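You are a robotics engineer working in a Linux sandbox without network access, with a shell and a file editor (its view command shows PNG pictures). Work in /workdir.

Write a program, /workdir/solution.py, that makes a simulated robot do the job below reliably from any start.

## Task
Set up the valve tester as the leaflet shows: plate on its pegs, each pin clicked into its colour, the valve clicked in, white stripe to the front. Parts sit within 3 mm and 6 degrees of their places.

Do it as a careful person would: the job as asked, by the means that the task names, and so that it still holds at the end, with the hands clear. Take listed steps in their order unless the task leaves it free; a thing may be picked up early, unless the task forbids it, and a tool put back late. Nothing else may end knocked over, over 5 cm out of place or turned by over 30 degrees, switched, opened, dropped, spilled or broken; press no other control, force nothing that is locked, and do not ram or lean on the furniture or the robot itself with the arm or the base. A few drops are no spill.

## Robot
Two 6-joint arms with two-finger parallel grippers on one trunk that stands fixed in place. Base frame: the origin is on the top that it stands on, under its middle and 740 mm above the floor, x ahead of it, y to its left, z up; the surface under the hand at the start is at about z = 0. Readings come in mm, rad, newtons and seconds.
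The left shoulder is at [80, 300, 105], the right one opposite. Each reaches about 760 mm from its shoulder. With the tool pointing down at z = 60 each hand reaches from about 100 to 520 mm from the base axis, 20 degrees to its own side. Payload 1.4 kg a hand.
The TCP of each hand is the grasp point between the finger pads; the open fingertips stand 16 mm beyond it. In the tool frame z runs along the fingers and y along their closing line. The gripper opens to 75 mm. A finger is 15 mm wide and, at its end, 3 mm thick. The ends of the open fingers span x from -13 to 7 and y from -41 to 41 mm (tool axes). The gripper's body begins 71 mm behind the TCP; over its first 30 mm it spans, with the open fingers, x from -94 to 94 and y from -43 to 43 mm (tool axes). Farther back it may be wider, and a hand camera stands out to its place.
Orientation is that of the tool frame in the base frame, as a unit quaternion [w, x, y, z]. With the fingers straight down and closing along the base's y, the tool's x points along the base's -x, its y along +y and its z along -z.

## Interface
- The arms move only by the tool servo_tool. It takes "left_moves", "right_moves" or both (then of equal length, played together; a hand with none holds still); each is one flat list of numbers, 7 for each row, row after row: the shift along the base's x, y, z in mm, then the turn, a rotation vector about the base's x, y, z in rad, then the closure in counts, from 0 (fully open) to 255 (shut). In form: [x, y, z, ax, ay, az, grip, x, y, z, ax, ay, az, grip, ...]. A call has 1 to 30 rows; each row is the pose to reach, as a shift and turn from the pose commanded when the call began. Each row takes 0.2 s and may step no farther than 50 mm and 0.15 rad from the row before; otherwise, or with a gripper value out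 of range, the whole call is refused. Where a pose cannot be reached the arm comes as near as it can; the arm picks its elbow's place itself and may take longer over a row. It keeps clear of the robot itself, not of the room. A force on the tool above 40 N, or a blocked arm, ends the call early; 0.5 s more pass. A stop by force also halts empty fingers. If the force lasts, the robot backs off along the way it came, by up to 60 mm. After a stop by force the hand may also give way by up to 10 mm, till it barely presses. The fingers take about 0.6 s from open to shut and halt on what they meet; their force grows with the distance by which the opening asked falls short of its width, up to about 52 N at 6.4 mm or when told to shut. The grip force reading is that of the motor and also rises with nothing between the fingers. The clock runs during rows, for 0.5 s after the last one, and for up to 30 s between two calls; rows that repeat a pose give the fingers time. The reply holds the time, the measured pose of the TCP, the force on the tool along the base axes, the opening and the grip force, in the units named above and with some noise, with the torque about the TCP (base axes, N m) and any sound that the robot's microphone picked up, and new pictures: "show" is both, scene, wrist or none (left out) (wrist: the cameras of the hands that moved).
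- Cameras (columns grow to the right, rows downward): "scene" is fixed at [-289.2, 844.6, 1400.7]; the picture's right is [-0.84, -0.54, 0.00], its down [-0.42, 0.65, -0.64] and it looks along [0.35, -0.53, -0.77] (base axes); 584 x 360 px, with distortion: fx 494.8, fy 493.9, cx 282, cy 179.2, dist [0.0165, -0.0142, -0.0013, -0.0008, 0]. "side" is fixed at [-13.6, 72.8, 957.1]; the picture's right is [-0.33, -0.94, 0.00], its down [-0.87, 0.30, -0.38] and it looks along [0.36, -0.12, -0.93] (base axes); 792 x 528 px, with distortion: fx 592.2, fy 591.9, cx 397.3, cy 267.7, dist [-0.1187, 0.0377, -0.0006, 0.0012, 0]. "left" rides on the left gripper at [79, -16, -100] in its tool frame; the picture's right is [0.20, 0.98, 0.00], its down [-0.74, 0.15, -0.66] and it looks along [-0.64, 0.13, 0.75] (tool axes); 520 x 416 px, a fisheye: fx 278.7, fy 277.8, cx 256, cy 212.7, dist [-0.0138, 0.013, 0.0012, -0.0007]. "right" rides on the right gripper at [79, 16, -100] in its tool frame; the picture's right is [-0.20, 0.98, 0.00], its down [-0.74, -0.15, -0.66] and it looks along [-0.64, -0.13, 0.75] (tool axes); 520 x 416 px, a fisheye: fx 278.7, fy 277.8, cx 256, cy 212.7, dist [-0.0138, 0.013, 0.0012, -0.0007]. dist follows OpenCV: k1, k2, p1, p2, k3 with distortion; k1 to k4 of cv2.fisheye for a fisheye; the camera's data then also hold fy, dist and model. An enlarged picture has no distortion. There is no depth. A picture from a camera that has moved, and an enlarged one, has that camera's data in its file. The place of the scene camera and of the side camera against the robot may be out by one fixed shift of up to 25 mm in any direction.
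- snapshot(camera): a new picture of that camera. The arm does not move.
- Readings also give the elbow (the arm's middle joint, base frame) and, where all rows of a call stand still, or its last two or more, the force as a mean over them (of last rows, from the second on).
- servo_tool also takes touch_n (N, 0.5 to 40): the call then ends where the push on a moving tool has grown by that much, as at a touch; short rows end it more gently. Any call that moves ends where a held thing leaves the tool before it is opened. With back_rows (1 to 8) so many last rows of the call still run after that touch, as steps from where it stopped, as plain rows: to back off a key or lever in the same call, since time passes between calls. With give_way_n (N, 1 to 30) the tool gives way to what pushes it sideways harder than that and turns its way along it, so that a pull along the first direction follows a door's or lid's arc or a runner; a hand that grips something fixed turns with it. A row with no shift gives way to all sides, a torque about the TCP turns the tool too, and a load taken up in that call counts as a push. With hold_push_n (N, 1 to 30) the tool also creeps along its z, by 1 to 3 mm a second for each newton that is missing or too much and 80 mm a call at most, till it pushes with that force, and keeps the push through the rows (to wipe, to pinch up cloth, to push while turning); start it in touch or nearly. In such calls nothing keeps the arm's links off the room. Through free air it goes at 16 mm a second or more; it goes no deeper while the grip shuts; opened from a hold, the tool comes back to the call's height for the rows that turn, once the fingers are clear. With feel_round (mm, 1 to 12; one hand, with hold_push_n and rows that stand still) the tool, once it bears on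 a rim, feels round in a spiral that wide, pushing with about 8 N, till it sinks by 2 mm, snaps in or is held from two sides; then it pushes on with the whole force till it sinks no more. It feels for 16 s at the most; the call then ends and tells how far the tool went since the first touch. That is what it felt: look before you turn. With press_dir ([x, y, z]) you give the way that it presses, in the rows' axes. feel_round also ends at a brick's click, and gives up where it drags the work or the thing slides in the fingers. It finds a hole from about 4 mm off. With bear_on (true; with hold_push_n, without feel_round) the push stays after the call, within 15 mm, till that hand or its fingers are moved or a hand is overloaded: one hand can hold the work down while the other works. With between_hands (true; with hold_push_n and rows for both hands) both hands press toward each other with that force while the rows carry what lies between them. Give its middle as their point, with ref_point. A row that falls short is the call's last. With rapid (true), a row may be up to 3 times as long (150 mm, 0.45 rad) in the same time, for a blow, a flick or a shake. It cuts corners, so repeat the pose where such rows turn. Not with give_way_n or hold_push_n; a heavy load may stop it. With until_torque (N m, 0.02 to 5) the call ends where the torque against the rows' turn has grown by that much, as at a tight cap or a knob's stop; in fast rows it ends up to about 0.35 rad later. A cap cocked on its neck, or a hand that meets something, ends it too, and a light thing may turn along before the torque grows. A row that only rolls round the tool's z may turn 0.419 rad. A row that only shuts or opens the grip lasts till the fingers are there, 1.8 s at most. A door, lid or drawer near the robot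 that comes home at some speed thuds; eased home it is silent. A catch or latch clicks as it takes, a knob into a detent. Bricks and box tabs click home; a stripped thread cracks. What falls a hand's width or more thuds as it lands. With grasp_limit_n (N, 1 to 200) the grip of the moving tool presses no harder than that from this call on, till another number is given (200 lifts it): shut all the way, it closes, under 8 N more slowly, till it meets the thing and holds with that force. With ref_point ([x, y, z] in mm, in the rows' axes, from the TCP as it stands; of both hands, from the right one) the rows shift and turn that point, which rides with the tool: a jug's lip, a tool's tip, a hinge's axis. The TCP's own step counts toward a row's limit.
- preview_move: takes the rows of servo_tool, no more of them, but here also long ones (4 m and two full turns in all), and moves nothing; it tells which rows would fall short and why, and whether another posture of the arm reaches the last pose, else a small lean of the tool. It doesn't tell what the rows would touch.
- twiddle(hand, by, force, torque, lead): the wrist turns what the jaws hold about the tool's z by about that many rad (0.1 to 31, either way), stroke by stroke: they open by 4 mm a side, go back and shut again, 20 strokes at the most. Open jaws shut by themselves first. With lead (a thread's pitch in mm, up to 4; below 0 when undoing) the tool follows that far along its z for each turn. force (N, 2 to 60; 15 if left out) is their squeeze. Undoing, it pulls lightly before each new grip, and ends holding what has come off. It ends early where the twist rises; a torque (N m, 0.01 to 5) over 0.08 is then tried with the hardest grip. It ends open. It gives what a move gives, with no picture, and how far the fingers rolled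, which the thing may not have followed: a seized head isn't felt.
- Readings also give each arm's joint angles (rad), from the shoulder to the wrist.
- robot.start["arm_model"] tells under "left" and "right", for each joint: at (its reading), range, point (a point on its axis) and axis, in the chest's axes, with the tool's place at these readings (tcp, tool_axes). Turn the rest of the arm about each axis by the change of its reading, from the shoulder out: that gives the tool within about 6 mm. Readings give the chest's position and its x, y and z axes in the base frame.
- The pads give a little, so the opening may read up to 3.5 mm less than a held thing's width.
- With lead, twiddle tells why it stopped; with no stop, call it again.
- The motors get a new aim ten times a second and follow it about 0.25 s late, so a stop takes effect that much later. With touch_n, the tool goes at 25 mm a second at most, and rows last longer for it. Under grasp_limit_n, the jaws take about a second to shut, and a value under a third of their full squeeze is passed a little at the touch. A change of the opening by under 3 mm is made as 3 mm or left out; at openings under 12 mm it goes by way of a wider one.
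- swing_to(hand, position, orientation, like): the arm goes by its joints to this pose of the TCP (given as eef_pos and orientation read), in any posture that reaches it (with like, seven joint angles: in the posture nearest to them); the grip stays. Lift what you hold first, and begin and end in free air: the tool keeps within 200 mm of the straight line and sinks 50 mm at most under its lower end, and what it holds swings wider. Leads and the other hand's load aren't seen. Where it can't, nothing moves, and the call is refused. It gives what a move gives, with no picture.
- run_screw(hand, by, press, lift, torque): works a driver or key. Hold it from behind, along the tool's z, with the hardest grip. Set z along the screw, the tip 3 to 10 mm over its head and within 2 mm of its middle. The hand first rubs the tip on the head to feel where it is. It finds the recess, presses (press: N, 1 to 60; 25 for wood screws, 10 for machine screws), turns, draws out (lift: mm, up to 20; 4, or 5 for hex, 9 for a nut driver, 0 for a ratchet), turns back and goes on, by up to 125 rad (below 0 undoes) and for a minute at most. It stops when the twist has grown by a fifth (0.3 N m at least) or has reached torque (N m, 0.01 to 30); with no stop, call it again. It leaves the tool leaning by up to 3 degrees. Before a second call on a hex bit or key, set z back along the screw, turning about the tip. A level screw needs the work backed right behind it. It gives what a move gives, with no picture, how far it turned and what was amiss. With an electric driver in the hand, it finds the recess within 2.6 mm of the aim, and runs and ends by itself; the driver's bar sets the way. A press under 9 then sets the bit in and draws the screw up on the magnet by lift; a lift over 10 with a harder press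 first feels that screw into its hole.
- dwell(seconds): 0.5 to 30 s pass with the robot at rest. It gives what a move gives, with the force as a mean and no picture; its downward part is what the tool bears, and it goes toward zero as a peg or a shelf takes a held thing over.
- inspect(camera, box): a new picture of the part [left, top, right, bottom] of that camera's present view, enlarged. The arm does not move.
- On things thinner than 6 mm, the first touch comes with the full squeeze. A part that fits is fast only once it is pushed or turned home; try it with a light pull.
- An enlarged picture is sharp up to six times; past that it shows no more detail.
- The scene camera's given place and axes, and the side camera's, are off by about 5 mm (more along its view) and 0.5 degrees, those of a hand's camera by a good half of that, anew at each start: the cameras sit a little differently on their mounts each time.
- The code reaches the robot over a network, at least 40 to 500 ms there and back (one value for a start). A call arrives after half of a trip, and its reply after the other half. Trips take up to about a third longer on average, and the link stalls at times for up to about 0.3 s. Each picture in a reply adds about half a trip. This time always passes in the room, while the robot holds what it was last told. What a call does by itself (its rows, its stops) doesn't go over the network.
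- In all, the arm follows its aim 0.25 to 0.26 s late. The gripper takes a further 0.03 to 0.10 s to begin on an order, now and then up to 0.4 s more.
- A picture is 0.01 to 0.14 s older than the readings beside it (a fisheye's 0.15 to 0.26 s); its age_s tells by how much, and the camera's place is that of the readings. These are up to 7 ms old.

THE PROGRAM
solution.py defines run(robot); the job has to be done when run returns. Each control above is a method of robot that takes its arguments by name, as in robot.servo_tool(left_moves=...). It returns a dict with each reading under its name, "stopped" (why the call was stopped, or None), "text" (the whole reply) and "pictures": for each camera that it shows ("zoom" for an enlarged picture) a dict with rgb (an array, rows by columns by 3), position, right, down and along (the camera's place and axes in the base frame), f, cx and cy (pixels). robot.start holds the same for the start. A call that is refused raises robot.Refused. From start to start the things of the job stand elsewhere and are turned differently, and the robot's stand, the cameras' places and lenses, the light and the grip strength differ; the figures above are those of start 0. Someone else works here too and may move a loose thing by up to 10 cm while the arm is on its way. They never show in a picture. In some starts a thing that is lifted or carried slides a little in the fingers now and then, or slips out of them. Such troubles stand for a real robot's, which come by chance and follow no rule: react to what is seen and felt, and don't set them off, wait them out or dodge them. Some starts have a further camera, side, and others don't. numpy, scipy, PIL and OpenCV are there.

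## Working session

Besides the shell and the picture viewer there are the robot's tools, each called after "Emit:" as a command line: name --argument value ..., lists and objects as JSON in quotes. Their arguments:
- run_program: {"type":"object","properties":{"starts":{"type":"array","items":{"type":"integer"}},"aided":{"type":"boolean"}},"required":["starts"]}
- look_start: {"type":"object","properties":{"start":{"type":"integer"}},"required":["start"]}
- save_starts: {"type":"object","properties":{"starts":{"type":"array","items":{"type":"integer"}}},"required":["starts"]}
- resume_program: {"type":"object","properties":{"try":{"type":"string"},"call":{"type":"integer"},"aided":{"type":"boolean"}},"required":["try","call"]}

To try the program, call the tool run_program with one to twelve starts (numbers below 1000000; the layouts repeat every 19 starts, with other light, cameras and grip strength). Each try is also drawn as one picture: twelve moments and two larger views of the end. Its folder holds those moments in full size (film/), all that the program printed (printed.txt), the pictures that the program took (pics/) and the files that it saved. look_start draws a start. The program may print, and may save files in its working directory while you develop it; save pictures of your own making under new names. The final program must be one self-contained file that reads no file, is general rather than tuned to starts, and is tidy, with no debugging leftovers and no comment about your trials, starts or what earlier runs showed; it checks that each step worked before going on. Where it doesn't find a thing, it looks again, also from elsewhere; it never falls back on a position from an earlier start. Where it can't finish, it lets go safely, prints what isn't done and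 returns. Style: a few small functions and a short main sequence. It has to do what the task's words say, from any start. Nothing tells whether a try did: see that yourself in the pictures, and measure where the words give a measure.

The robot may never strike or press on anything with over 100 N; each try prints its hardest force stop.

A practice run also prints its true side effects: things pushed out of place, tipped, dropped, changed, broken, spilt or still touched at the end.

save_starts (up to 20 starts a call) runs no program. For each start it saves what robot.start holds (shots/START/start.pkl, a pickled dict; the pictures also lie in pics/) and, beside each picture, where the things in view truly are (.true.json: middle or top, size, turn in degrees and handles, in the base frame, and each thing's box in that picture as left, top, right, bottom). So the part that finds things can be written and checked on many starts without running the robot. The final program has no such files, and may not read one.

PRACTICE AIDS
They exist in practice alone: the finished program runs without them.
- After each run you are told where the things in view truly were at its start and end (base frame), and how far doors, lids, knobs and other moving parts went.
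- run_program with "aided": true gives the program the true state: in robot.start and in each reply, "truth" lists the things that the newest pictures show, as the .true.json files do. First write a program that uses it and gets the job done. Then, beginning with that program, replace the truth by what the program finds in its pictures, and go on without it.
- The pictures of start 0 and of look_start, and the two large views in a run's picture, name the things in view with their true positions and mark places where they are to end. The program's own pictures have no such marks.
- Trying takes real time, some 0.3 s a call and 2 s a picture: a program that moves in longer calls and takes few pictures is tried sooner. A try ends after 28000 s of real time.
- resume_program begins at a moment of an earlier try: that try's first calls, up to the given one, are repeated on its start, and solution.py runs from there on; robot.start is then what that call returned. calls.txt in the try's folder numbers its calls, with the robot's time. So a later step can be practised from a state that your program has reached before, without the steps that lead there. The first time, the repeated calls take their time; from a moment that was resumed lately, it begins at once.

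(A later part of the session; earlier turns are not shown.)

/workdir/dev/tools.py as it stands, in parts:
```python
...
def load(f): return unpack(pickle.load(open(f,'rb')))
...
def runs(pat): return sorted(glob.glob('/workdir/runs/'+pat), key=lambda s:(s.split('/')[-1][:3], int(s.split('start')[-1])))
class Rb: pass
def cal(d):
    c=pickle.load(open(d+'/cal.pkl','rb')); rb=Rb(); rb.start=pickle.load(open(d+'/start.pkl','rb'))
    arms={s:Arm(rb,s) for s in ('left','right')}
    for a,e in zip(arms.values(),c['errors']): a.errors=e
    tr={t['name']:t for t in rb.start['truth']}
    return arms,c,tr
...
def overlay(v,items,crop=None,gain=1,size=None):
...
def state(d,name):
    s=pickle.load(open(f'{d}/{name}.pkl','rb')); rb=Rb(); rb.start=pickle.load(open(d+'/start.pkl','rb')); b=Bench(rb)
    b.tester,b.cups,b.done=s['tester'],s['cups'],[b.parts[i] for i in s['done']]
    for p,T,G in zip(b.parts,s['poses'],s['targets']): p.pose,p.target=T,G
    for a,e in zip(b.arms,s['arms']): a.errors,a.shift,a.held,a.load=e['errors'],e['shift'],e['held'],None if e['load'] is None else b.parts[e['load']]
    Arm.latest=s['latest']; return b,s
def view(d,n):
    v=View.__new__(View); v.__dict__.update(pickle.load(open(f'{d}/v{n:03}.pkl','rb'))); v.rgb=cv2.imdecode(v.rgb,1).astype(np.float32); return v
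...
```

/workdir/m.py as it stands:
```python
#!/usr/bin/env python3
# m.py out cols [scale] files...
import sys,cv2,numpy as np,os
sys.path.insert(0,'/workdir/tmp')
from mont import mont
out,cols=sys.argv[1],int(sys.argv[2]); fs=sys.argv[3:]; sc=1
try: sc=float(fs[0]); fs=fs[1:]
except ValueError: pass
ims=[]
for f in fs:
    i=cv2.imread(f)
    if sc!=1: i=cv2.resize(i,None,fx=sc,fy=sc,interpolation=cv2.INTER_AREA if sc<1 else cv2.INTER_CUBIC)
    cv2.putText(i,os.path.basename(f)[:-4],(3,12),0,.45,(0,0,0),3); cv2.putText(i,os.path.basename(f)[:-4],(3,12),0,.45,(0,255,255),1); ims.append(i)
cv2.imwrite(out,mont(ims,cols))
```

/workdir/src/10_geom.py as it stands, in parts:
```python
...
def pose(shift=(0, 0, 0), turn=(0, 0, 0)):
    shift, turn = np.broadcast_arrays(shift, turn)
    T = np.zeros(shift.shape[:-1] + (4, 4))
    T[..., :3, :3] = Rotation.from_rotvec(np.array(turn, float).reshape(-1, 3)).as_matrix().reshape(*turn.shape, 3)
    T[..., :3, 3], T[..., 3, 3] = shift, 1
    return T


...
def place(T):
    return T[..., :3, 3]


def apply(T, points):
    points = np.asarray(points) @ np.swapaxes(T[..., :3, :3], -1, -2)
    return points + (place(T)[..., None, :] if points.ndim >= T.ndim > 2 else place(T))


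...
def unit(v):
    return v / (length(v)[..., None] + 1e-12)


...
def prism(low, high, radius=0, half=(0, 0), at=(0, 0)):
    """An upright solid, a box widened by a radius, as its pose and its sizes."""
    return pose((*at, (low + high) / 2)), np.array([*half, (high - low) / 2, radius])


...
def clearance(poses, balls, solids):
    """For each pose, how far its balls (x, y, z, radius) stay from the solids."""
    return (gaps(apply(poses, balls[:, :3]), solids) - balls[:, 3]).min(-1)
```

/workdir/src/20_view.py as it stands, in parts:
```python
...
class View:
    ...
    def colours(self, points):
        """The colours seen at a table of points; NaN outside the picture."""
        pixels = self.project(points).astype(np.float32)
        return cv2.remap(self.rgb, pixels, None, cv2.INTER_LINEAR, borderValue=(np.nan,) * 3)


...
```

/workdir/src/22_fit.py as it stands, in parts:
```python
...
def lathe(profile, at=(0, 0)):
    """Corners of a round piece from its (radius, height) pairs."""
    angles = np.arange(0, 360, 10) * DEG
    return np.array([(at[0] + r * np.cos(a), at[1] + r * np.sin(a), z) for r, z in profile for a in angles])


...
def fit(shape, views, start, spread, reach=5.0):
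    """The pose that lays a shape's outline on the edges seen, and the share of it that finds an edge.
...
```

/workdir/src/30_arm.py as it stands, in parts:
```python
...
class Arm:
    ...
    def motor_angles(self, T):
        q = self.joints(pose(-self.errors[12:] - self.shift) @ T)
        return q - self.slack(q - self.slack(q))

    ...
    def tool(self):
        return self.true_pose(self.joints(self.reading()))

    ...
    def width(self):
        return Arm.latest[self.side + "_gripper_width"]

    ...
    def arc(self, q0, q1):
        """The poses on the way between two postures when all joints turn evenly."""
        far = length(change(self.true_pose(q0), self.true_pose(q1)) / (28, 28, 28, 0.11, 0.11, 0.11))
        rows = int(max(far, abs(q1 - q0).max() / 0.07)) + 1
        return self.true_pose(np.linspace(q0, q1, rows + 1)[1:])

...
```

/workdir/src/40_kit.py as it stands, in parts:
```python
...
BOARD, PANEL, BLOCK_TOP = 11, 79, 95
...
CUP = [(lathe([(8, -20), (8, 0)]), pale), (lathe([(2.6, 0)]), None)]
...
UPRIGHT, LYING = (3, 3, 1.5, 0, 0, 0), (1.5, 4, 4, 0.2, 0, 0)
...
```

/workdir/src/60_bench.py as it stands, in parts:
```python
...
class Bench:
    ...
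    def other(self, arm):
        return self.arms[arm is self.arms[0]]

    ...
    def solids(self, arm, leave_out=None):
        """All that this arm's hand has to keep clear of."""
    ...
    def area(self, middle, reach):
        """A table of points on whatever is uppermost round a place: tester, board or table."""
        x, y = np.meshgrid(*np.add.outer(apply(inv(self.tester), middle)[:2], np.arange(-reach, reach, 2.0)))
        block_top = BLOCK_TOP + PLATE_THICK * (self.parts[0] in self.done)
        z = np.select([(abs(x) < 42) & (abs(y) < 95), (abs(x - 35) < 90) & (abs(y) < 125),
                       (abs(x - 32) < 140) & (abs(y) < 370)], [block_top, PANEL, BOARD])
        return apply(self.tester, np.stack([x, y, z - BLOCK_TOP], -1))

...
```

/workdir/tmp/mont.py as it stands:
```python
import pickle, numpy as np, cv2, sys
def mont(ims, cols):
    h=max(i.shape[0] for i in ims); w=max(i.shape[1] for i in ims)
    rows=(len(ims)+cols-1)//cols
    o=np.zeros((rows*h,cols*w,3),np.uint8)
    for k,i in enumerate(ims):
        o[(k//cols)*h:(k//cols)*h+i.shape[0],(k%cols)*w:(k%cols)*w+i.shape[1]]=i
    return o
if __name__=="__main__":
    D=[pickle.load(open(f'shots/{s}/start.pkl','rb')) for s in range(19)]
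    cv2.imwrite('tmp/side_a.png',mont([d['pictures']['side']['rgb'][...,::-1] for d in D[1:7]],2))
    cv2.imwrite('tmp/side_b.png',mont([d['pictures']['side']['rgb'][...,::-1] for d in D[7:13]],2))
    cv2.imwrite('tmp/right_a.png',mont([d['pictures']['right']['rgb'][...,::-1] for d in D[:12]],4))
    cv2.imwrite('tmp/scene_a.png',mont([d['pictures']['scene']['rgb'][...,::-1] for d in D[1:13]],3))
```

```bash
cd /workdir && sed -n '/===== valve/,/not clicked/p' runs/015_start105/out.txt | grep -v "seen [bryg]" | cut -c1-220; cat runs/015_start105/printed.txt | tail -5 | cut -c1-300; echo; sed -n '/===== blue/,/TROUBLE/p' runs/015_start105/out.txt | cut -c1-220;  sed -n '/===== blue/,/TROUBLE/p' runs/015_start97/out.txt | cut -c1-220
```

```text
[421 902s] ===== valve
   [424 915s] r n3 [0. 0. 0.]  pos [ 249.5 -276.5  201.5] F [-0.6  0.5 -0.2] w 75.0  
[427 920s]   seen valve v127 0.66 [ 365.7 -251.5   26.4] z-axis [ -1.   1. 100.] hd 25
[427 920s] survey (10, -240) 1.0s cups [(286, -230), (237, -207), (237, -306), (412, -184)]
[431 929s]   seen valve v129 0.59 [ 367.2 -249.6   24.9] z-axis [ -0.   1. 100.] hd 26
[431 929s] plan valve 0.1s right tool z [ 38.  32. -87.] x [-66. -57. -50.] grip [-4.9 -1.3 91.9] rest None
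[431 929s] -- pick
   [433 936s] r n3 [0. 0. 0.] {'grasp_limit_n': 200} pos [ 368.9 -252.8  163.3] F [-2.3  1.  -0.4] w 55.0  
[439 943s]   fit pick [131] 0.66 moved [-2.2  0.6  0.  -0.4  0.6  0. ]
[442 946s]   fit pick [132] 0.65 moved [-0.5  0.7  0.1  0.2 -0.5  0.1]
   [444 950s] r n3 [0. 0. 0.]  pos [ 368.2 -250.9  120.8] F [ 1.4 -1.4  0. ] w 25.0  
[445 952s] -- insert
[451 963s]   fit measure ['r133 0.77 [-1.6 -1.2  0.7]', 'l134 0.32 [ 0.7 -0.4 -1.2]'] 0.45 moved [-2.4 -0.2 -1.8  0.2 -0.3 -0.4]
[451 963s]      off [-1.8 -0.3 23.9 -0.3  0.2 -0.4]
[451 963s] -- line_up
[454 965s]   fit measure ['r135 0.68 [-0.9 -0.1  1. ]', 'l136 0.38 [ 0.2 -0.1 -0.2]'] 0.45 moved [-0.4 -0.2  0.1 -0.2  0.1  0. ]
[454 965s]      off [-0.2  1.1 16.4 -0.2  0.4 -0.5]
[458 970s]   fit measure ['r137 0.71 [-1.  -0.3  1.4]', 'l138 0.38 [ 0.2 -0.8 -0.4]'] 0.46 moved [-0.  -0.5 -0.4 -0.1  0.  -0.4]
[458 970s]      off [-0.1  0.1 17.6  0.  -0.  -0.5]
[466 980s]      blocked at [-1.2 -0.8  2.6]
[467 982s] -- line_up
[470 983s]   fit measure ['r139 0.66 [-1.3  0.8  1.1]', 'l140 0.36 [ 0.7 -0.8 -0.1]'] 0.42 moved [ 0.2  0.5 -3.1 -0.2 -0.1 -0.2]
[470 983s]      off [-1.6 -0.6 15.9 -0.5  0.7 -0.3]
[474 988s]   fit measure ['r141 0.78 [-0.4 -0.8  0.9]', 'l142 0.32 [ 0.1 -0.8 -0.3]'] 0.46 moved [-0.1  0.1  0.3 -2.3 -0.6  1.2]
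[474 988s]      off [ 0.7  0.5 18.  -2.2 -0.9  0.9]
[478 992s]   fit measure ['r143 0.74 [-0.8 -0.2  1.1]', 'l144 0.35 [ 0.2 -0.2 -0.1]'] 0.45 moved [-0.3 -0.2 -0.2 -0.4 -0.2  0.8]
[478 992s]      off [-0.5 -0.4 17.6 -0.5  0.   1.1]
[484 999s]   fit measure ['r145 0.75 [-0.8 -0.2  1.2]', 'l146 0.33 [ 0.1 -0.5 -0.4]'] 0.44 moved [ 0.6  0.1  0.5 -0.3 -0.4 -0.2]
[484 999s]      off [ 0.5  0.7 17.7 -0.  -0.4 -0.3]
[488 1003s]   fit measure ['r147 0.72 [-0.8 -0.1  1. ]', 'l148 0.38 [ 0.3 -0.5 -0.3]'] 0.43 moved [-0.  -0.3  0.  -0.1  0.   0.1]
[488 1003s]      off [-0.8 -0.7 16.7 -0.2  0.3  0.1]
[502 1023s] -- let_go
   [503 1024s] r n3 [0. 0. 0.]  pos [ 363.2 -107.4  195. ] F [0.  0.3 2. ] w 55.0  
   [504 1026s] r n8 [-0.6 -0.4 38.1]  pos [ 355.8 -112.2  222.5] F [-2.9 -2.3 -3.7] w 55.0  {'heard': 'thud'}
[506 1026s]   fit <genexpr> ['l149 0.33 [ 0.2 -0.6 -0.3]', 'r150 0.97 [-0.6  0.1  0.8]'] 0.18 moved [-1.6  0.5  0.3 -0.1 -0.4 -0. ]
[506 1026s]   fit <genexpr> ['l149 0.33 [ 0.2 -0.6 -0.3]', 'r150 0.97 [-0.6  0.1  0.8]'] 0.17 moved [ 0.4  0.2 -0.3  0.3  0.3 -1. ]
[506 1026s] TROUBLE the valve has not clicked in
Trying again: no free way for the right arm.
Trying again: the valve has not clicked in.
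Trying again: the valve is not to be seen.
Trying again: the valve is not to be seen.
Trying again: the valve is not to be seen.

[105 218s] ===== blue pin
[110 233s]   seen blue pin v42 0.66 [ 269.8 -288.8   16.7] z-axis [  9. 100.   0.] hd 85
[110 233s]   seen red pin v42 0.71 [ 248.4 -243.4   17. ] z-axis [100.   5.  -0.] hd 3
[110 233s]   seen yellow pin v42 0.66 [ 286.  -232.1   30.4] z-axis [ -0.  -0. 100.] hd -0
[110 233s]   seen green pin v42 0.63 [ 236.7 -207.    29.8] z-axis [ -0.  -0. 100.] hd -0
[110 233s]   seen black pin v42 0.58 [ 237.  -306.7   31.5] z-axis [ -0.   0. 100.] hd -0
[110 233s]   seen valve v42 0.67 [ 365.7 -251.5   25.7] z-axis [ -0.   1. 100.] hd 26
[110 233s] survey (10, -240) 6.0s cups [(286, -232), (237, -207), (237, -307)]
[115 250s]   seen blue pin v44 0.58 [ 269.5 -287.9   16.6] z-axis [  6. 100.  -0.] hd 87
[115 250s] plan blue pin 11.6s right tool z [  2.  26. -97.] x [ -6. -96. -26.] grip [-12.    0.    5.8] rest [ 264.9 -283.7   17. ]
[115 250s] -- pick
   [118 275s] r n3 [0. 0. 0.] {'grasp_limit_n': 200} pos [ 278.1 -280.    69.8] F [-2.8  0.  -1.3] w 21.5  
[121 278s]   fit pick [46] 0.44 moved [-0.1  0.5 -0.  -0.   0.   1.4]
[126 285s]      blocked at [0.3 0.2 7. ]
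[126 285s] TROUBLE something blocks the right hand
[109 248s] ===== blue pin
[114 263s]   seen blue pin v44 0.26 [ 350.8 -338.4   17.2] z-axis [-87. -50.  -0.] hd -150
[114 263s]   seen red pin v44 0.60 [ 294.7 -301.8   30.3] z-axis [  0.   0. 100.] hd 0
[114 263s]   seen yellow pin v44 0.63 [ 344.8 -275.5   29.9] z-axis [ -0.   0. 100.] hd -0
[114 263s]   seen green pin v44 0.71 [ 282.3 -272.1   15.3] z-axis [ 50. -86.  -0.] hd -60
[114 263s]   seen black pin v44 0.40 [ 421.5 -298.9   17. ] z-axis [50. 87.  0.] hd 60
[114 263s]   seen valve v44 0.60 [ 425.4 -293.2   25.2] z-axis [  2.  -0. 100.] hd 34
[114 263s] survey (10, -240) 5.5s cups [(295, -302), (345, -276)]
[122 286s]   seen black pin v48 0.29 [ 415.4 -441.8    5.9] z-axis [-100.   -6.   -0.] hd -176
[122 286s] survey (30, -400) 2.1s cups [(295, -302), (345, -276)]
[126 298s]   seen red pin v50 0.64 [ 295.7 -299.2   31.7] z-axis [ -0.   0. 100.] hd 0
[126 298s]   seen yellow pin v50 0.56 [ 346.5 -272.3   31.3] z-axis [ -0.  -0. 100.] hd 0
[126 298s]   seen green pin v50 0.61 [ 284.2 -268.1   16.5] z-axis [ 49. -87.  -0.] hd -60
[126 298s]   seen black pin v50 0.48 [ 289.5 -323.    18. ] z-axis [-82. -57.   0.] hd -145
[126 298s] survey (-110, -130) 4.7s cups [(296, -299), (347, -272)]
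[130 311s]   seen blue pin v52 0.29 [282.5 -22.5 104.1] z-axis [ 59. -81.   0.] hd -54
[130 311s]   seen red pin v52 0.27 [369.3  -7.4  84.6] z-axis [-64.  77.  -0.] hd 130
[130 311s]   seen green pin v52 0.26 [ 343.1 -100.6  104.2] z-axis [   6. -100.    0.] hd -86
[130 311s]   seen black pin v52 0.27 [339.4 -70.1 104.2] z-axis [-100.   -3.    0.] hd -179
[130 311s] survey (20, 0) 5.7s cups [(296, -299), (347, -272)]
   [137 335s] l n3 [0. 0. 0.]  pos [202.   99.8 210.7] F [-0.9  2.2 -0.1] w 74.5  
[140 340s]   seen black pin v56 0.29 [288.3  50.5  17. ] z-axis [51. 86.  0.] hd 60
[140 340s] survey (-110, 130) 1.9s cups [(296, -299), (347, -272)]
[144 352s]   seen black pin v58 0.39 [306.1  53.1  18. ] z-axis [-100.   -2.   -0.] hd -179
[144 352s] survey (30, 250) 1.9s cups [(296, -299), (347, -272)]
[148 364s]   seen black pin v60 0.38 [459.9 306.3   6. ] z-axis [100.   2.   0.] hd 1
[148 364s] survey (30, 400) 1.8s cups [(296, -299), (347, -272)]
[153 377s]   seen blue pin v62 0.47 [ 358.4 -335.    16.7] z-axis [-90. -45.   0.] hd -154
[153 377s]   seen red pin v62 0.61 [ 294.3 -301.3   31.1] z-axis [ -0.   0. 100.] hd 0
[153 377s]   seen yellow pin v62 0.65 [ 344.  -275.5   30.5] z-axis [ -0.   0. 100.] hd 0
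[153 377s]   seen green pin v62 0.73 [ 282.5 -272.2   16.6] z-axis [ 51. -86.  -0.] hd -60
[153 377s]   seen black pin v62 0.60 [ 282.7 -327.3   17. ] z-axis [-86. -50.   0.] hd -150
[153 377s]   seen valve v62 0.66 [ 424.6 -293.5   25.9] z-axis [  1.   0. 100.] hd 30
[153 377s] survey (10, -240) 4.9s cups [(294, -301), (344, -275)]
[157 390s]   seen blue pin v64 0.42 [ 358.  -336.1   17. ] z-axis [-90. -44.   0.] hd -154
[157 390s] plan blue pin 9.3s right tool z [ 45.  22. -87.] x [-78. -38. -50.] grip [-11.9  -0.   15.8] rest [ 347.7 -329.    17. ]
[157 390s] -- pick
   [159 405s] r n3 [0. 0. 0.] {'grasp_limit_n': 200} pos [ 344.4 -349.    71.3] F [ 0.2 -0.3  1.5] w 21.0  
[162 408s]   fit pick [66] 0.37 moved [-1.   1.6 -0.1  0.  -0.  -3.7]
[168 418s]      blocked at [ 0.8 -0.9  5.7]
[168 418s] TROUBLE something blocks the right hand
```

```bash
cd /workdir && d=runs/015_start105; python3 m.py tmp/a.png 3 0.62 $d/o133.jpg $d/o134.jpg $d/o147.jpg $d/o148.jpg $d/o046.jpg runs/015_start97/o066.jpg; sed -n 488,505p $d/calls.txt | tr '\n' ' '
```

```text
488 1003.6 s inspect 489 1005.2 s servo_tool 490 1006.3 s servo_tool 491 1007.4 s servo_tool 492 1008.5 s servo_tool 493 1009.6 s servo_tool 494 1010.6 s servo_tool 495 1011.7 s servo_tool 496 1012.8 s servo_tool 497 1013.9 s servo_tool 498 1016.0 s servo_tool 499 1017.5 s servo_tool 500 1019.0 s servo_tool 501 1020.5 s servo_tool 502 1022.6 s servo_tool 503 1024.0 s servo_tool 504 1026.3 s servo_tool 505 1026.5 s inspect 
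```

View /workdir/tmp/a.png

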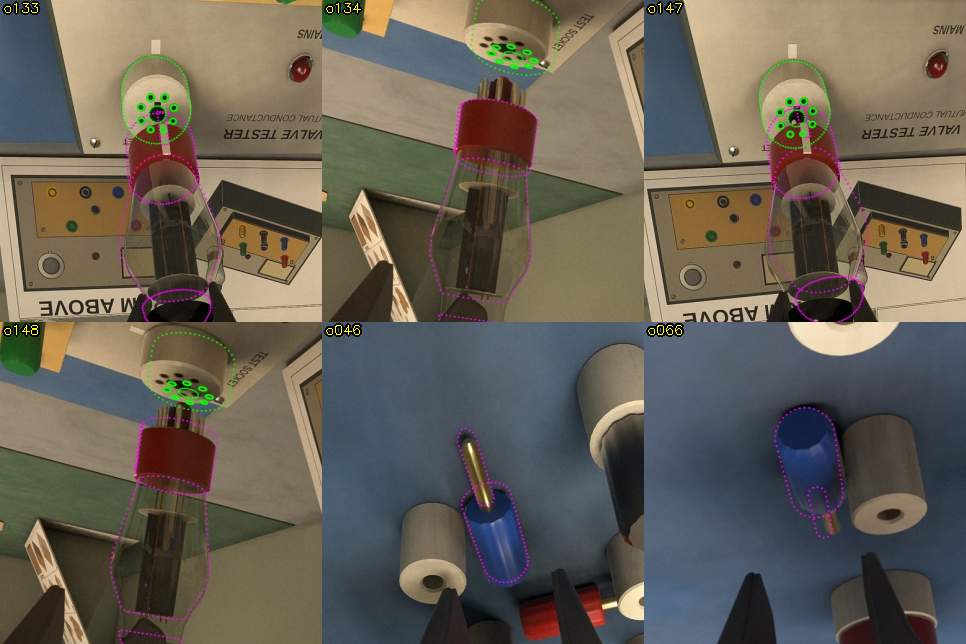

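```bash
cd /workdir && cat > tmp/t2.py <<'E'
exec(open('/workdir/dev/tools.py').read())
for s,n in ((95,204),(98,1197),(105,226),(97,327)):
    d=f'runs/015_start{s}'; b,st=state(d,f'trouble{n}'); side,goal=st['go']; a=b.arms[side=='right']
    balls=a.balls(a.width()); sol=b.solids(a)+[prism(-50,BOARD,2000)]
    print(s,side,'w',a.width(),'load',a.load and a.load.name,'from',place(a.tool()).round(),'to',place(goal).round(),a.motor_angles(a.tool()),a.motor_angles(goal), 'other',place(b.other(a).tool()).round())
    print(' ends',clearance(np.array([a.tool(),goal]),balls,sol))
    q0,q1=a.motor_angles(a.tool()),a.motor_angles(goal)
    for lifts in ((0,0),(.2,.2),(.55,.55)):
        P=[q0,*(q-l*np.eye(6)[1] for q,l in zip((q0,q1),lifts) if l),q1]; path=np.vstack([a.arc(x,y) for x,y in zip(P,P[1:])])
        c=np.array([clearance(path,balls,[x]) for x in sol]); i,j=np.unravel_index(c.argmin(),c.shape)
        print('  ',lifts,c.min().round(),'row',j,len(path),place(path[j]).round(),'solid',place(sol[i][0]).round(),sol[i][1])
E
python3 tmp/t2.py; sed -n '/===== blue/,/TROUBLE/p' runs/015_start101/out.txt | tail -5| cut -c1-220;  sed -n '/===== green/,/TROUBLE/p' runs/015_start106/out.txt | tail -5 | cut -c1-220; sed -n '/===== plate/,/inserted/p' runs/015_start101/out.txt | sed -n '/-- insert/,$p' | cut -c1-160
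```

```text
95 right w 74.6 load None from [ 238. -263.  119.] to [ 242. -237.   69.] [ 0.29 -0.56  2.26  1.05 -0.21 -0.55] [ 1.04 -0.42  2.59  0.98 -0.54  1.56] other [299. 301. 253.]
 ends [27.47 24.5 ]
   (0, 0) -22.0 row 6 31 [ 226. -271.   99.] solid [  60. -300.   85.] [ 0.  0. 85. 60.]
   (0.2, 0.2) -19.0 row 10 37 [ 224. -273.  125.] solid [  60. -300.   85.] [ 0.  0. 85. 60.]
   (0.55, 0.55) -20.0 row 17 47 [ 212. -282.  165.] solid [  60. -300.   85.] [ 0.  0. 85. 60.]
98 right w 74.9 load None from [ 256. -298.  119.] to [ 264. -276.   67.] [ 0.1  -0.46  2.2   1.03 -0.26 -0.55] [ 0.79 -0.34  2.55  0.91 -0.59  1.61] other [301. 298. 250.]
 ends [46.61 25.2 ]
   (0, 0) -15.0 row 9 31 [ 239. -306.   93.] solid [  60. -300.   85.] [ 0.  0. 85. 60.]
   (0.2, 0.2) -13.0 row 11 37 [ 239. -306.  124.] solid [  60. -300.   85.] [ 0.  0. 85. 60.]
   (0.55, 0.55) -10.0 row 17 47 [ 224. -311.  171.] solid [  60. -300.   85.] [ 0.  0. 85. 60.]
105 right w 74.8 load None from [ 249. -273.  124.] to [ 233. -242.   67.] [-0.04 -0.43  2.15  1.19  0.43  1.02] [ 0.29 -0.4   2.35  0.92 -0.03 -0.26] other [300. 298. 251.]
 ends [55.68 -3.02]
   (0, 0) -11.0 row 11 19 [ 234. -257.   87.] solid [  60. -300.   85.] [ 0.  0. 85. 60.]
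   (0.2, 0.2) -15.0 row 17 25 [ 234. -250.  110.] solid [  60. -300.   85.] [ 0.  0. 85. 60.]
   (0.55, 0.55) -14.0 row 25 35 [ 227. -246.  158.] solid [  60. -300.   85.] [ 0.  0. 85. 60.]
97 left w 74.5 load None from [217. -95. 195.] to [300. 300. 250.] [-1.41  0.3   1.32  1.04  0.76  1.04] [-0.01 -0.3   1.59  1.3   0.    0.08] other [ 293. -138.  157.]
 ends [ 12.59 122.4 ]
   (0, 0) -21.0 row 1 21 [255. -58. 202.] solid [ 281. -173.  228.] [98. 46. 50.  0.]
   (0.2, 0.2) -6.0 row 3 28 [212. -69. 271.] solid [  0.   0. 450.] [  0.   0. 450.  60.]
   (0.55, 0.55) -20.0 row 8 39 [201.  -5. 372.] solid [  0.   0. 450.] [  0.   0. 450.  60.]
[155 307s] plan blue pin 0.4s right tool z [ 37. -34. -87.] x [-63.  59. -50.] grip [-11.9  -0.   30.8] rest None
[155 307s] -- pick
   [158 318s] r n3 [0. 0. 0.] {'grasp_limit_n': 200} pos [ 325.3 -234.9   65.5] F [ 1.3 -0.2  1.1] w 20.8  
[162 322s]   fit pick [54] 0.23 moved [ 0.1  0.5 -0.1 -0.  -0.   0.8]
[162 322s] TROUBLE the blue pin has moved
[257 472s] -- pick
   [260 491s] r n3 [0. 0. 0.] {'grasp_limit_n': 200} pos [ 307.7 -275.3   71.7] F [-1.3  0.2 -1.3] w 20.6  
[263 493s]   fit pick [86] 0.29 moved [-1.   0.7  0.1  0.  -0.  -0.1]
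[266 496s]   fit pick [87] 0.13 moved [-0.   0.2  0.1  0.   0.  -1. ]
[266 496s] TROUBLE the green pin has moved
[75 186s] -- insert
[82 198s]   fit measure ['l30 0.19 [ 1.7 -0.1 -0.6]', 'r31 0.26 [-2.7  1.  -2.2]'] 0.53 moved [-1.1  0.4 -0.6  0.1  0.4  0. ]
[82 198s]      off [-3.2  0.3 16.1  0.5  0.9  0.1]
[82 198s] -- line_up
[85 201s]   fit measure ['l32 0.19 [-1.   0.5  0.2]', 'r33 0.25 [-1.2 -0.1 -0.8]'] 0.52 moved [ 0.2 -0.1  0.3 -0.   0.2 -0.1]
[85 201s]      off [ 0.8 -1.8 10.3  0.   0.4  0.2]
[89 206s]   fit measure ['l34 0.20 [-0.4 -0.1  0.3]', 'r35 0.25 [ 1.2 -0.6 -0.9]'] 0.54 moved [ 0.1 -0.2 -0.1 -0.1 -0.2  0.1]
[89 206s]      off [ 0.6  0.1 12.7  0.2 -0.   0.2]
[94 214s]      blocked at [-2.5  2.9  8.4]
[95 215s] -- line_up
[98 217s]   fit measure ['l36 0.20 [-0.1 -0.6  0.6]', 'r37 0.24 [-1.9 -0.1 -1.2]'] 0.52 moved [ 0.1  0.   0.3  0.4 -0.3  0.1]
[98 217s]      off [-1.6  0.8 12.2  1.   1.1  0. ]
[101 220s]   fit measure ['l38 0.18 [ 2.3 -0.9  1.9]', 'r39 0.26 [-0.2 -1.1  0.3]'] 0.51 moved [-0.3  0.3 -0.3  0.2 -0.   0.2]
[101 220s]      off [-3.3  1.  11.5  0.3  0.3 -0.1]
[106 227s]   fit measure ['l40 0.19 [ 1.2 -0.3 -0.1]', 'r41 0.27 [ 2.6 -0.8  2.9]'] 0.51 moved [ 0.1  0.1  0.1 -0.   0.1 -0.1]
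[106 227s]      off [-0.9  0.2 13.8 -0.2 -0.  -0.1]
[113 237s]      blocked at [-0. -0.  4.]
[114 239s] -- line_up
[118 242s]   fit measure ['l42 0.19 [ 1.1 -1.4  2.4]', 'r43 0.27 [-0.6  0.1 -0.8]'] 0.52 moved [-0.2 -0.2  0.   0.2  0.1 -0. ]
[118 242s]      off [-1.9  2.6  8.5  0.8  0.6  0.1]
[121 245s]   fit measure ['l44 0.18 [-0.5 -0.5 -0.7]', 'r45 0.39 [2.8 0.7 3.6]'] 0.54 moved [ 0.1  0.3 -0.2  0.1  0.2 -0. ]
[121 245s]      off [ 1.4  1.7 13.1  0.4  0.5  0.2]
[125 250s]   fit measure ['l46 0.17 [0.4 0.1 0.1]', 'r47 0.35 [-0.1 -0.2  0.4]'] 0.56 moved [-0.1 -0.6  0.4 -0.1 -0.3 -0. ]
[125 250s]      off [ 0.3 -0.4 11.4 -0.2 -0.3  0. ]
[140 270s]      blocked at [ 0.7 -1.9  4. ]
[142 273s] -- let_go
   [143 275s] l n3 [0. 0. 0.]  pos [325.4  26.3 126.2] F [-2.2  1.1  5.4] w 34.6  
[146 277s]   fit <genexpr> ['l48 0.20 [1.5 2.4 0.3]', 'r49 0.21 [ 0.3 -0.4 -0.3]'] 0.36 moved [-1.5 -2.5 -1.3 -0.4 -1.4  0.3]
[146 277s]   fit <genexpr> ['l48 0.20 [1.5 2.4 0.3]', 'r49 0.21 [ 0.3 -0.4 -0.3]'] 0.40 moved [-1.5 -2.1  0.5 -0.1 -1.5  0.5]
[146 277s] inserted [-1.5 -2.1  5.5 -0.1 -1.5  0.5]
```

```bash
cd /workdir && d=runs/015_start101; python3 m.py tmp/a.png 3 0.62 $d/o054.jpg runs/015_start106/o086.jpg runs/015_start106/o087.jpg $d/o030.jpg $d/o031.jpg $d/o046.jpg runs/015_start96/o035.jpg runs/015_start96/o036.jpg runs/015_start98/o031.jpg
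```

```text
(no output)
```

View /workdir/tmp/a.png

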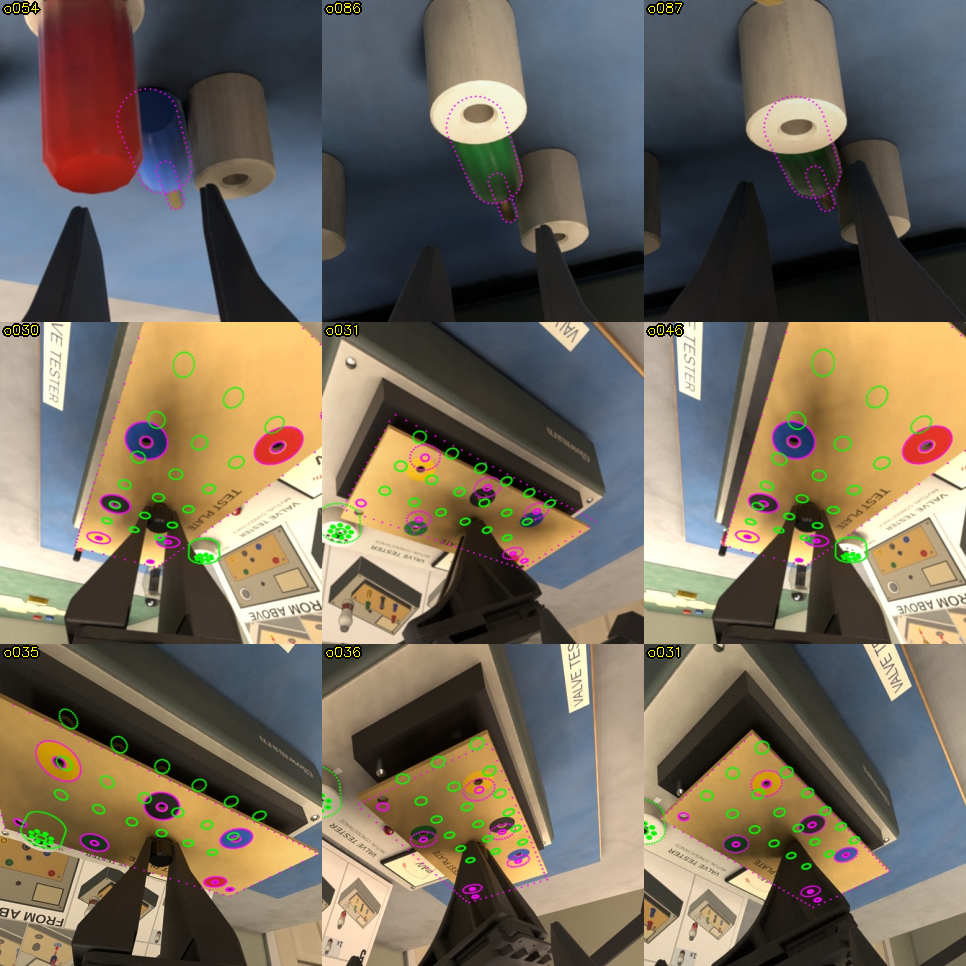

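```bash
cd /workdir && cat > dev/data.py <<'E'
exec(open('/workdir/dev/tools.py').read())
import re,json,time
CUPS=dict(green=(-32,-180),red=(-32,-230),black=(-32,-280),yellow=(18,-205),blue=(18,-255))
def bench_of(d):
    c=pickle.load(open(d+'/cal.pkl','rb')); rb=Rb(); rb.start=pickle.load(open(d+'/start.pkl','rb')); b=Bench(rb); b.tester=c['T']
    for a,e in zip(b.arms,c['errors']): a.errors=e
    return b
def truth_of(d):
    n=int(d.split('start')[-1])%19; f=sorted(glob.glob(f'/workdir/shots/{n}/**/*scene*.true.json',recursive=True))[0]
    t=json.load(open(f)); t=t if isinstance(t,list) else t.get('things',t)
    return {x['name']:x for x in t}
def surveys(d):
    """(region, first view number, index of the part at work)"""
    out=[]; k=-1; last=None
    for l in open(d+'/out.txt'):
        if '=====' in l: k+=1
        m=re.search(r'seen .* v(\d+) ',l)
        if m: last=int(m[1])
        m=re.search(r'survey \((-?\d+), (-?\d+)\)',l)
        if m:
            if last: out.append(((int(m[1]),int(m[2])),last,k))
            last=None
        if '] plan ' in l:
            if last: out.append(('study',last,k))
            last=None
    return out
E
cat > tmp/t3.py <<'E'
exec(open('/workdir/dev/data.py').read())
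ims=[]
for d in runs('015*'):
    b=bench_of(d); S=surveys(d); print(d[-3:],len(S),[ (n,k) for r,n,k in S if r==(10,-240)][:12])
    r,n,k=[s for s in S if s[0]==(10,-240) and s[2]>=3][0]; v=view(d,n)
    ims.append(overlay(v,[(CUP,b.tester@pose((*c,31-95))) for c in CUPS.values()],crop=(apply(b.tester,(0,-230,-70)),95),size=400))
cv2.imwrite('tmp/a.png',np.vstack([np.hstack(ims[:3]),np.hstack(ims[3:6]),np.hstack(ims[6:9])]))
print(v.f,v.rgb.shape); t=time.time()
for i in range(10): fit(CUP,[v],b.tester@pose((-32,-180,-64)),UPRIGHT,5)
print((time.time()-t)/10); print({k:(x['centre'],x['yaw']) for k,x in truth_of(d).items()})
E
python3 tmp/t3.py
```

```text
t95 26 [(14, -1), (22, 0), (44, 1), (56, 2), (62, 2), (66, 2), (70, 2), (74, 3), (90, 4), (128, 5), (148, 6)]
t96 10 [(14, -1), (22, 0)]Traceback (most recent call last):
  File "/workdir/tmp/t3.py", line 5, in <module>
    r,n,k=[s for s in S if s[0]==(10,-240) and s[2]>=3][0]; v=view(d,n)
          ~~~~~~~~~~~~~~~~~~~~~~~~~~~~~~~~~~~~~~~~~~~~~^^^
IndexError: list index out of range
```

```bash
cd /workdir && sed -i 's/\[s for s in S if s\[0\]==(10,-240) and s\[2\]>=3\]\[0\]/[s for s in S if s[0]==(10,-240) and s[2]<=3][-1]/; s/print(d\[-3:\],len(S).*$/pass/' tmp/t3.py && python3 tmp/t3.py
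```

```text
329.6 (520, 520, 3)
0.017233562469482423
{'punched test plate': ([357.0, 187.0, 21.0], -86.0), 'red pin': ([292.0, -305.0, 34.0], -90.0), 'blue pin': ([342.0, -330.0, 34.0], -90.0), 'black pin': ([299.0, -336.0, 17.0], 33.0), 'green pin': ([302.0, -266.0, 17.0], -9.0), 'yellow pin': ([342.0, -280.0, 34.0], -90.0), 'red based valve': ([423.0, -296.0, 68.0], -62.0), 'card valve tester': ([362.0, -75.0, 58.0], -90.0), 'blue job board': ([357.0, -75.0, 16.0], -90.0), 'valve tester leaflet': ([614.0, -49.0, 133.0], -90.0)}
```

View /workdir/tmp/a.png

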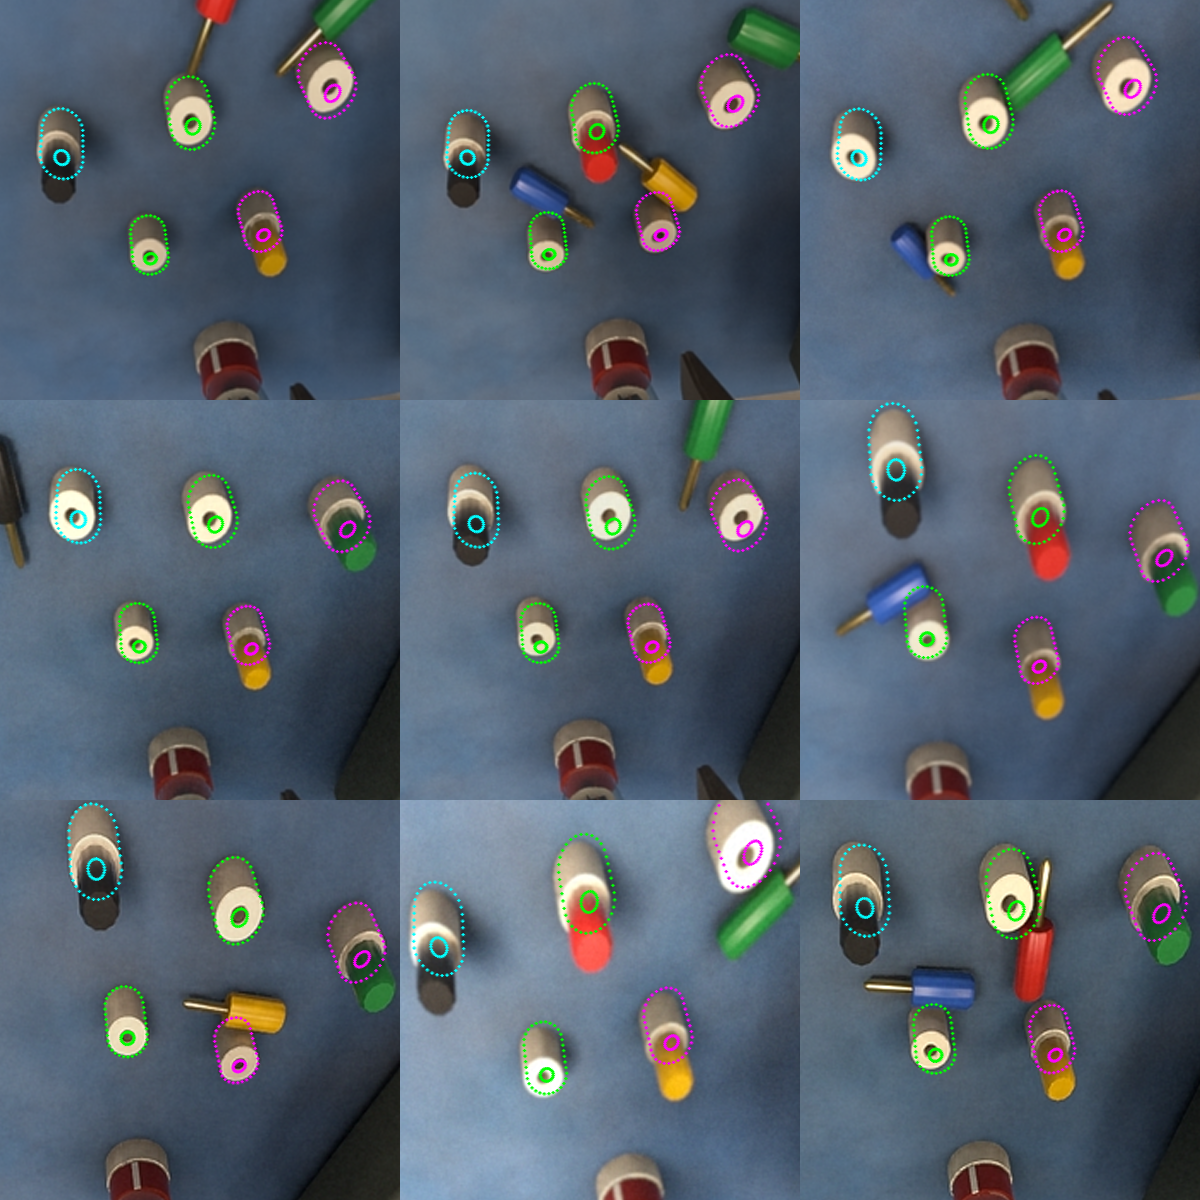

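```bash
cd /workdir && cat > tmp/t4.py <<'E'
exec(open('/workdir/dev/data.py').read())
for d in runs('015*'):
    b=bench_of(d); S=surveys(d)
    r,n,k=[s for s in S if s[0]==(10,-240) and s[2]<=3][-1]
    for v in (view(d,n),view(d,n+1)):
        row=f'{d[-3:]} '
        T=b.tester@pose((*CUPS['blue'],-64)); T=max((fit([(lathe([(8,0)]),None),*CUP],[v],T@pose((x,y,0)),(2,2,0,0,0,0),3) for x in (-3,0,3) for y in (-3,0,3)),key=lambda f:f[1])[0]
        top=np.nanmedian(v.colours(apply(T,lathe([(5.8,0)]))[None])[0],0)
        e=unit((place(v.camera)-place(T))*(1,1,0)); wall=v.colours((place(T)+8*e-np.outer((6,10,14),Z))[None])[0].mean(0)
        A=b.area(place(T),80); C=v.colours(A).reshape(-1,3); C=C[np.isfinite(C[:,0])]; br=(C[:,2]-C[:,0])/(C[:,2]+C[:,0]+30)
        f=lambda c:f'{c.round()} br {(c[2]-c[0])/(c[2]+c[0]+30):.2f} s {1-c.min()/c.max():.2f}'
        if v.n==n: print(row,'top',f(top),'wall',f(wall),'board',f(np.median(C,0)))
E
python3 tmp/t4.py
```

```text
t95  top [210. 188. 158.] br -0.13 s 0.25 wall [96. 86. 73.] br -0.12 s 0.24 board [ 75.  87. 103.] br 0.14 s 0.28
t96  top [219. 196. 162.] br -0.14 s 0.26 wall [86. 73. 61.] br -0.14 s 0.29 board [ 85.  97. 110.] br 0.11 s 0.23
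t97  top [239. 214. 178.] br -0.14 s 0.25 wall [106.  93.  79.] br -0.13 s 0.25 board [ 87. 100. 116.] br 0.13 s 0.25
t98  top [249. 229. 188.] br -0.13 s 0.25 wall [127. 113.  96.] br -0.12 s 0.24 board [ 88. 104. 121.] br 0.14 s 0.28
t99  top [234. 222. 191.] br -0.09 s 0.18 wall [132. 115.  96.] br -0.14 s 0.27 board [ 96. 111. 127.] br 0.12 s 0.24
101  top [242. 232. 205.] br -0.08 s 0.15 wall [107.  98. 101.] br -0.03 s 0.08 board [ 97. 110. 131.] br 0.13 s 0.26
102  top [235. 219. 185.] br -0.11 s 0.21 wall [128. 110.  91.] br -0.15 s 0.29 board [ 87. 100. 115.] br 0.12 s 0.24
104  top [255. 255. 253.] br -0.00 s 0.01 wall [163. 147. 124.] br -0.12 s 0.24 board [130. 150. 168.] br 0.11 s 0.22
105  top [244. 222. 178.] br -0.15 s 0.27 wall [94. 84. 76.] br -0.09 s 0.19 board [ 86. 102. 116.] br 0.13 s 0.26
106  top [255. 250. 218.] br -0.07 s 0.14 wall [108.  98.  85.] br -0.11 s 0.22 board [108. 127. 145.] br 0.13 s 0.26
```

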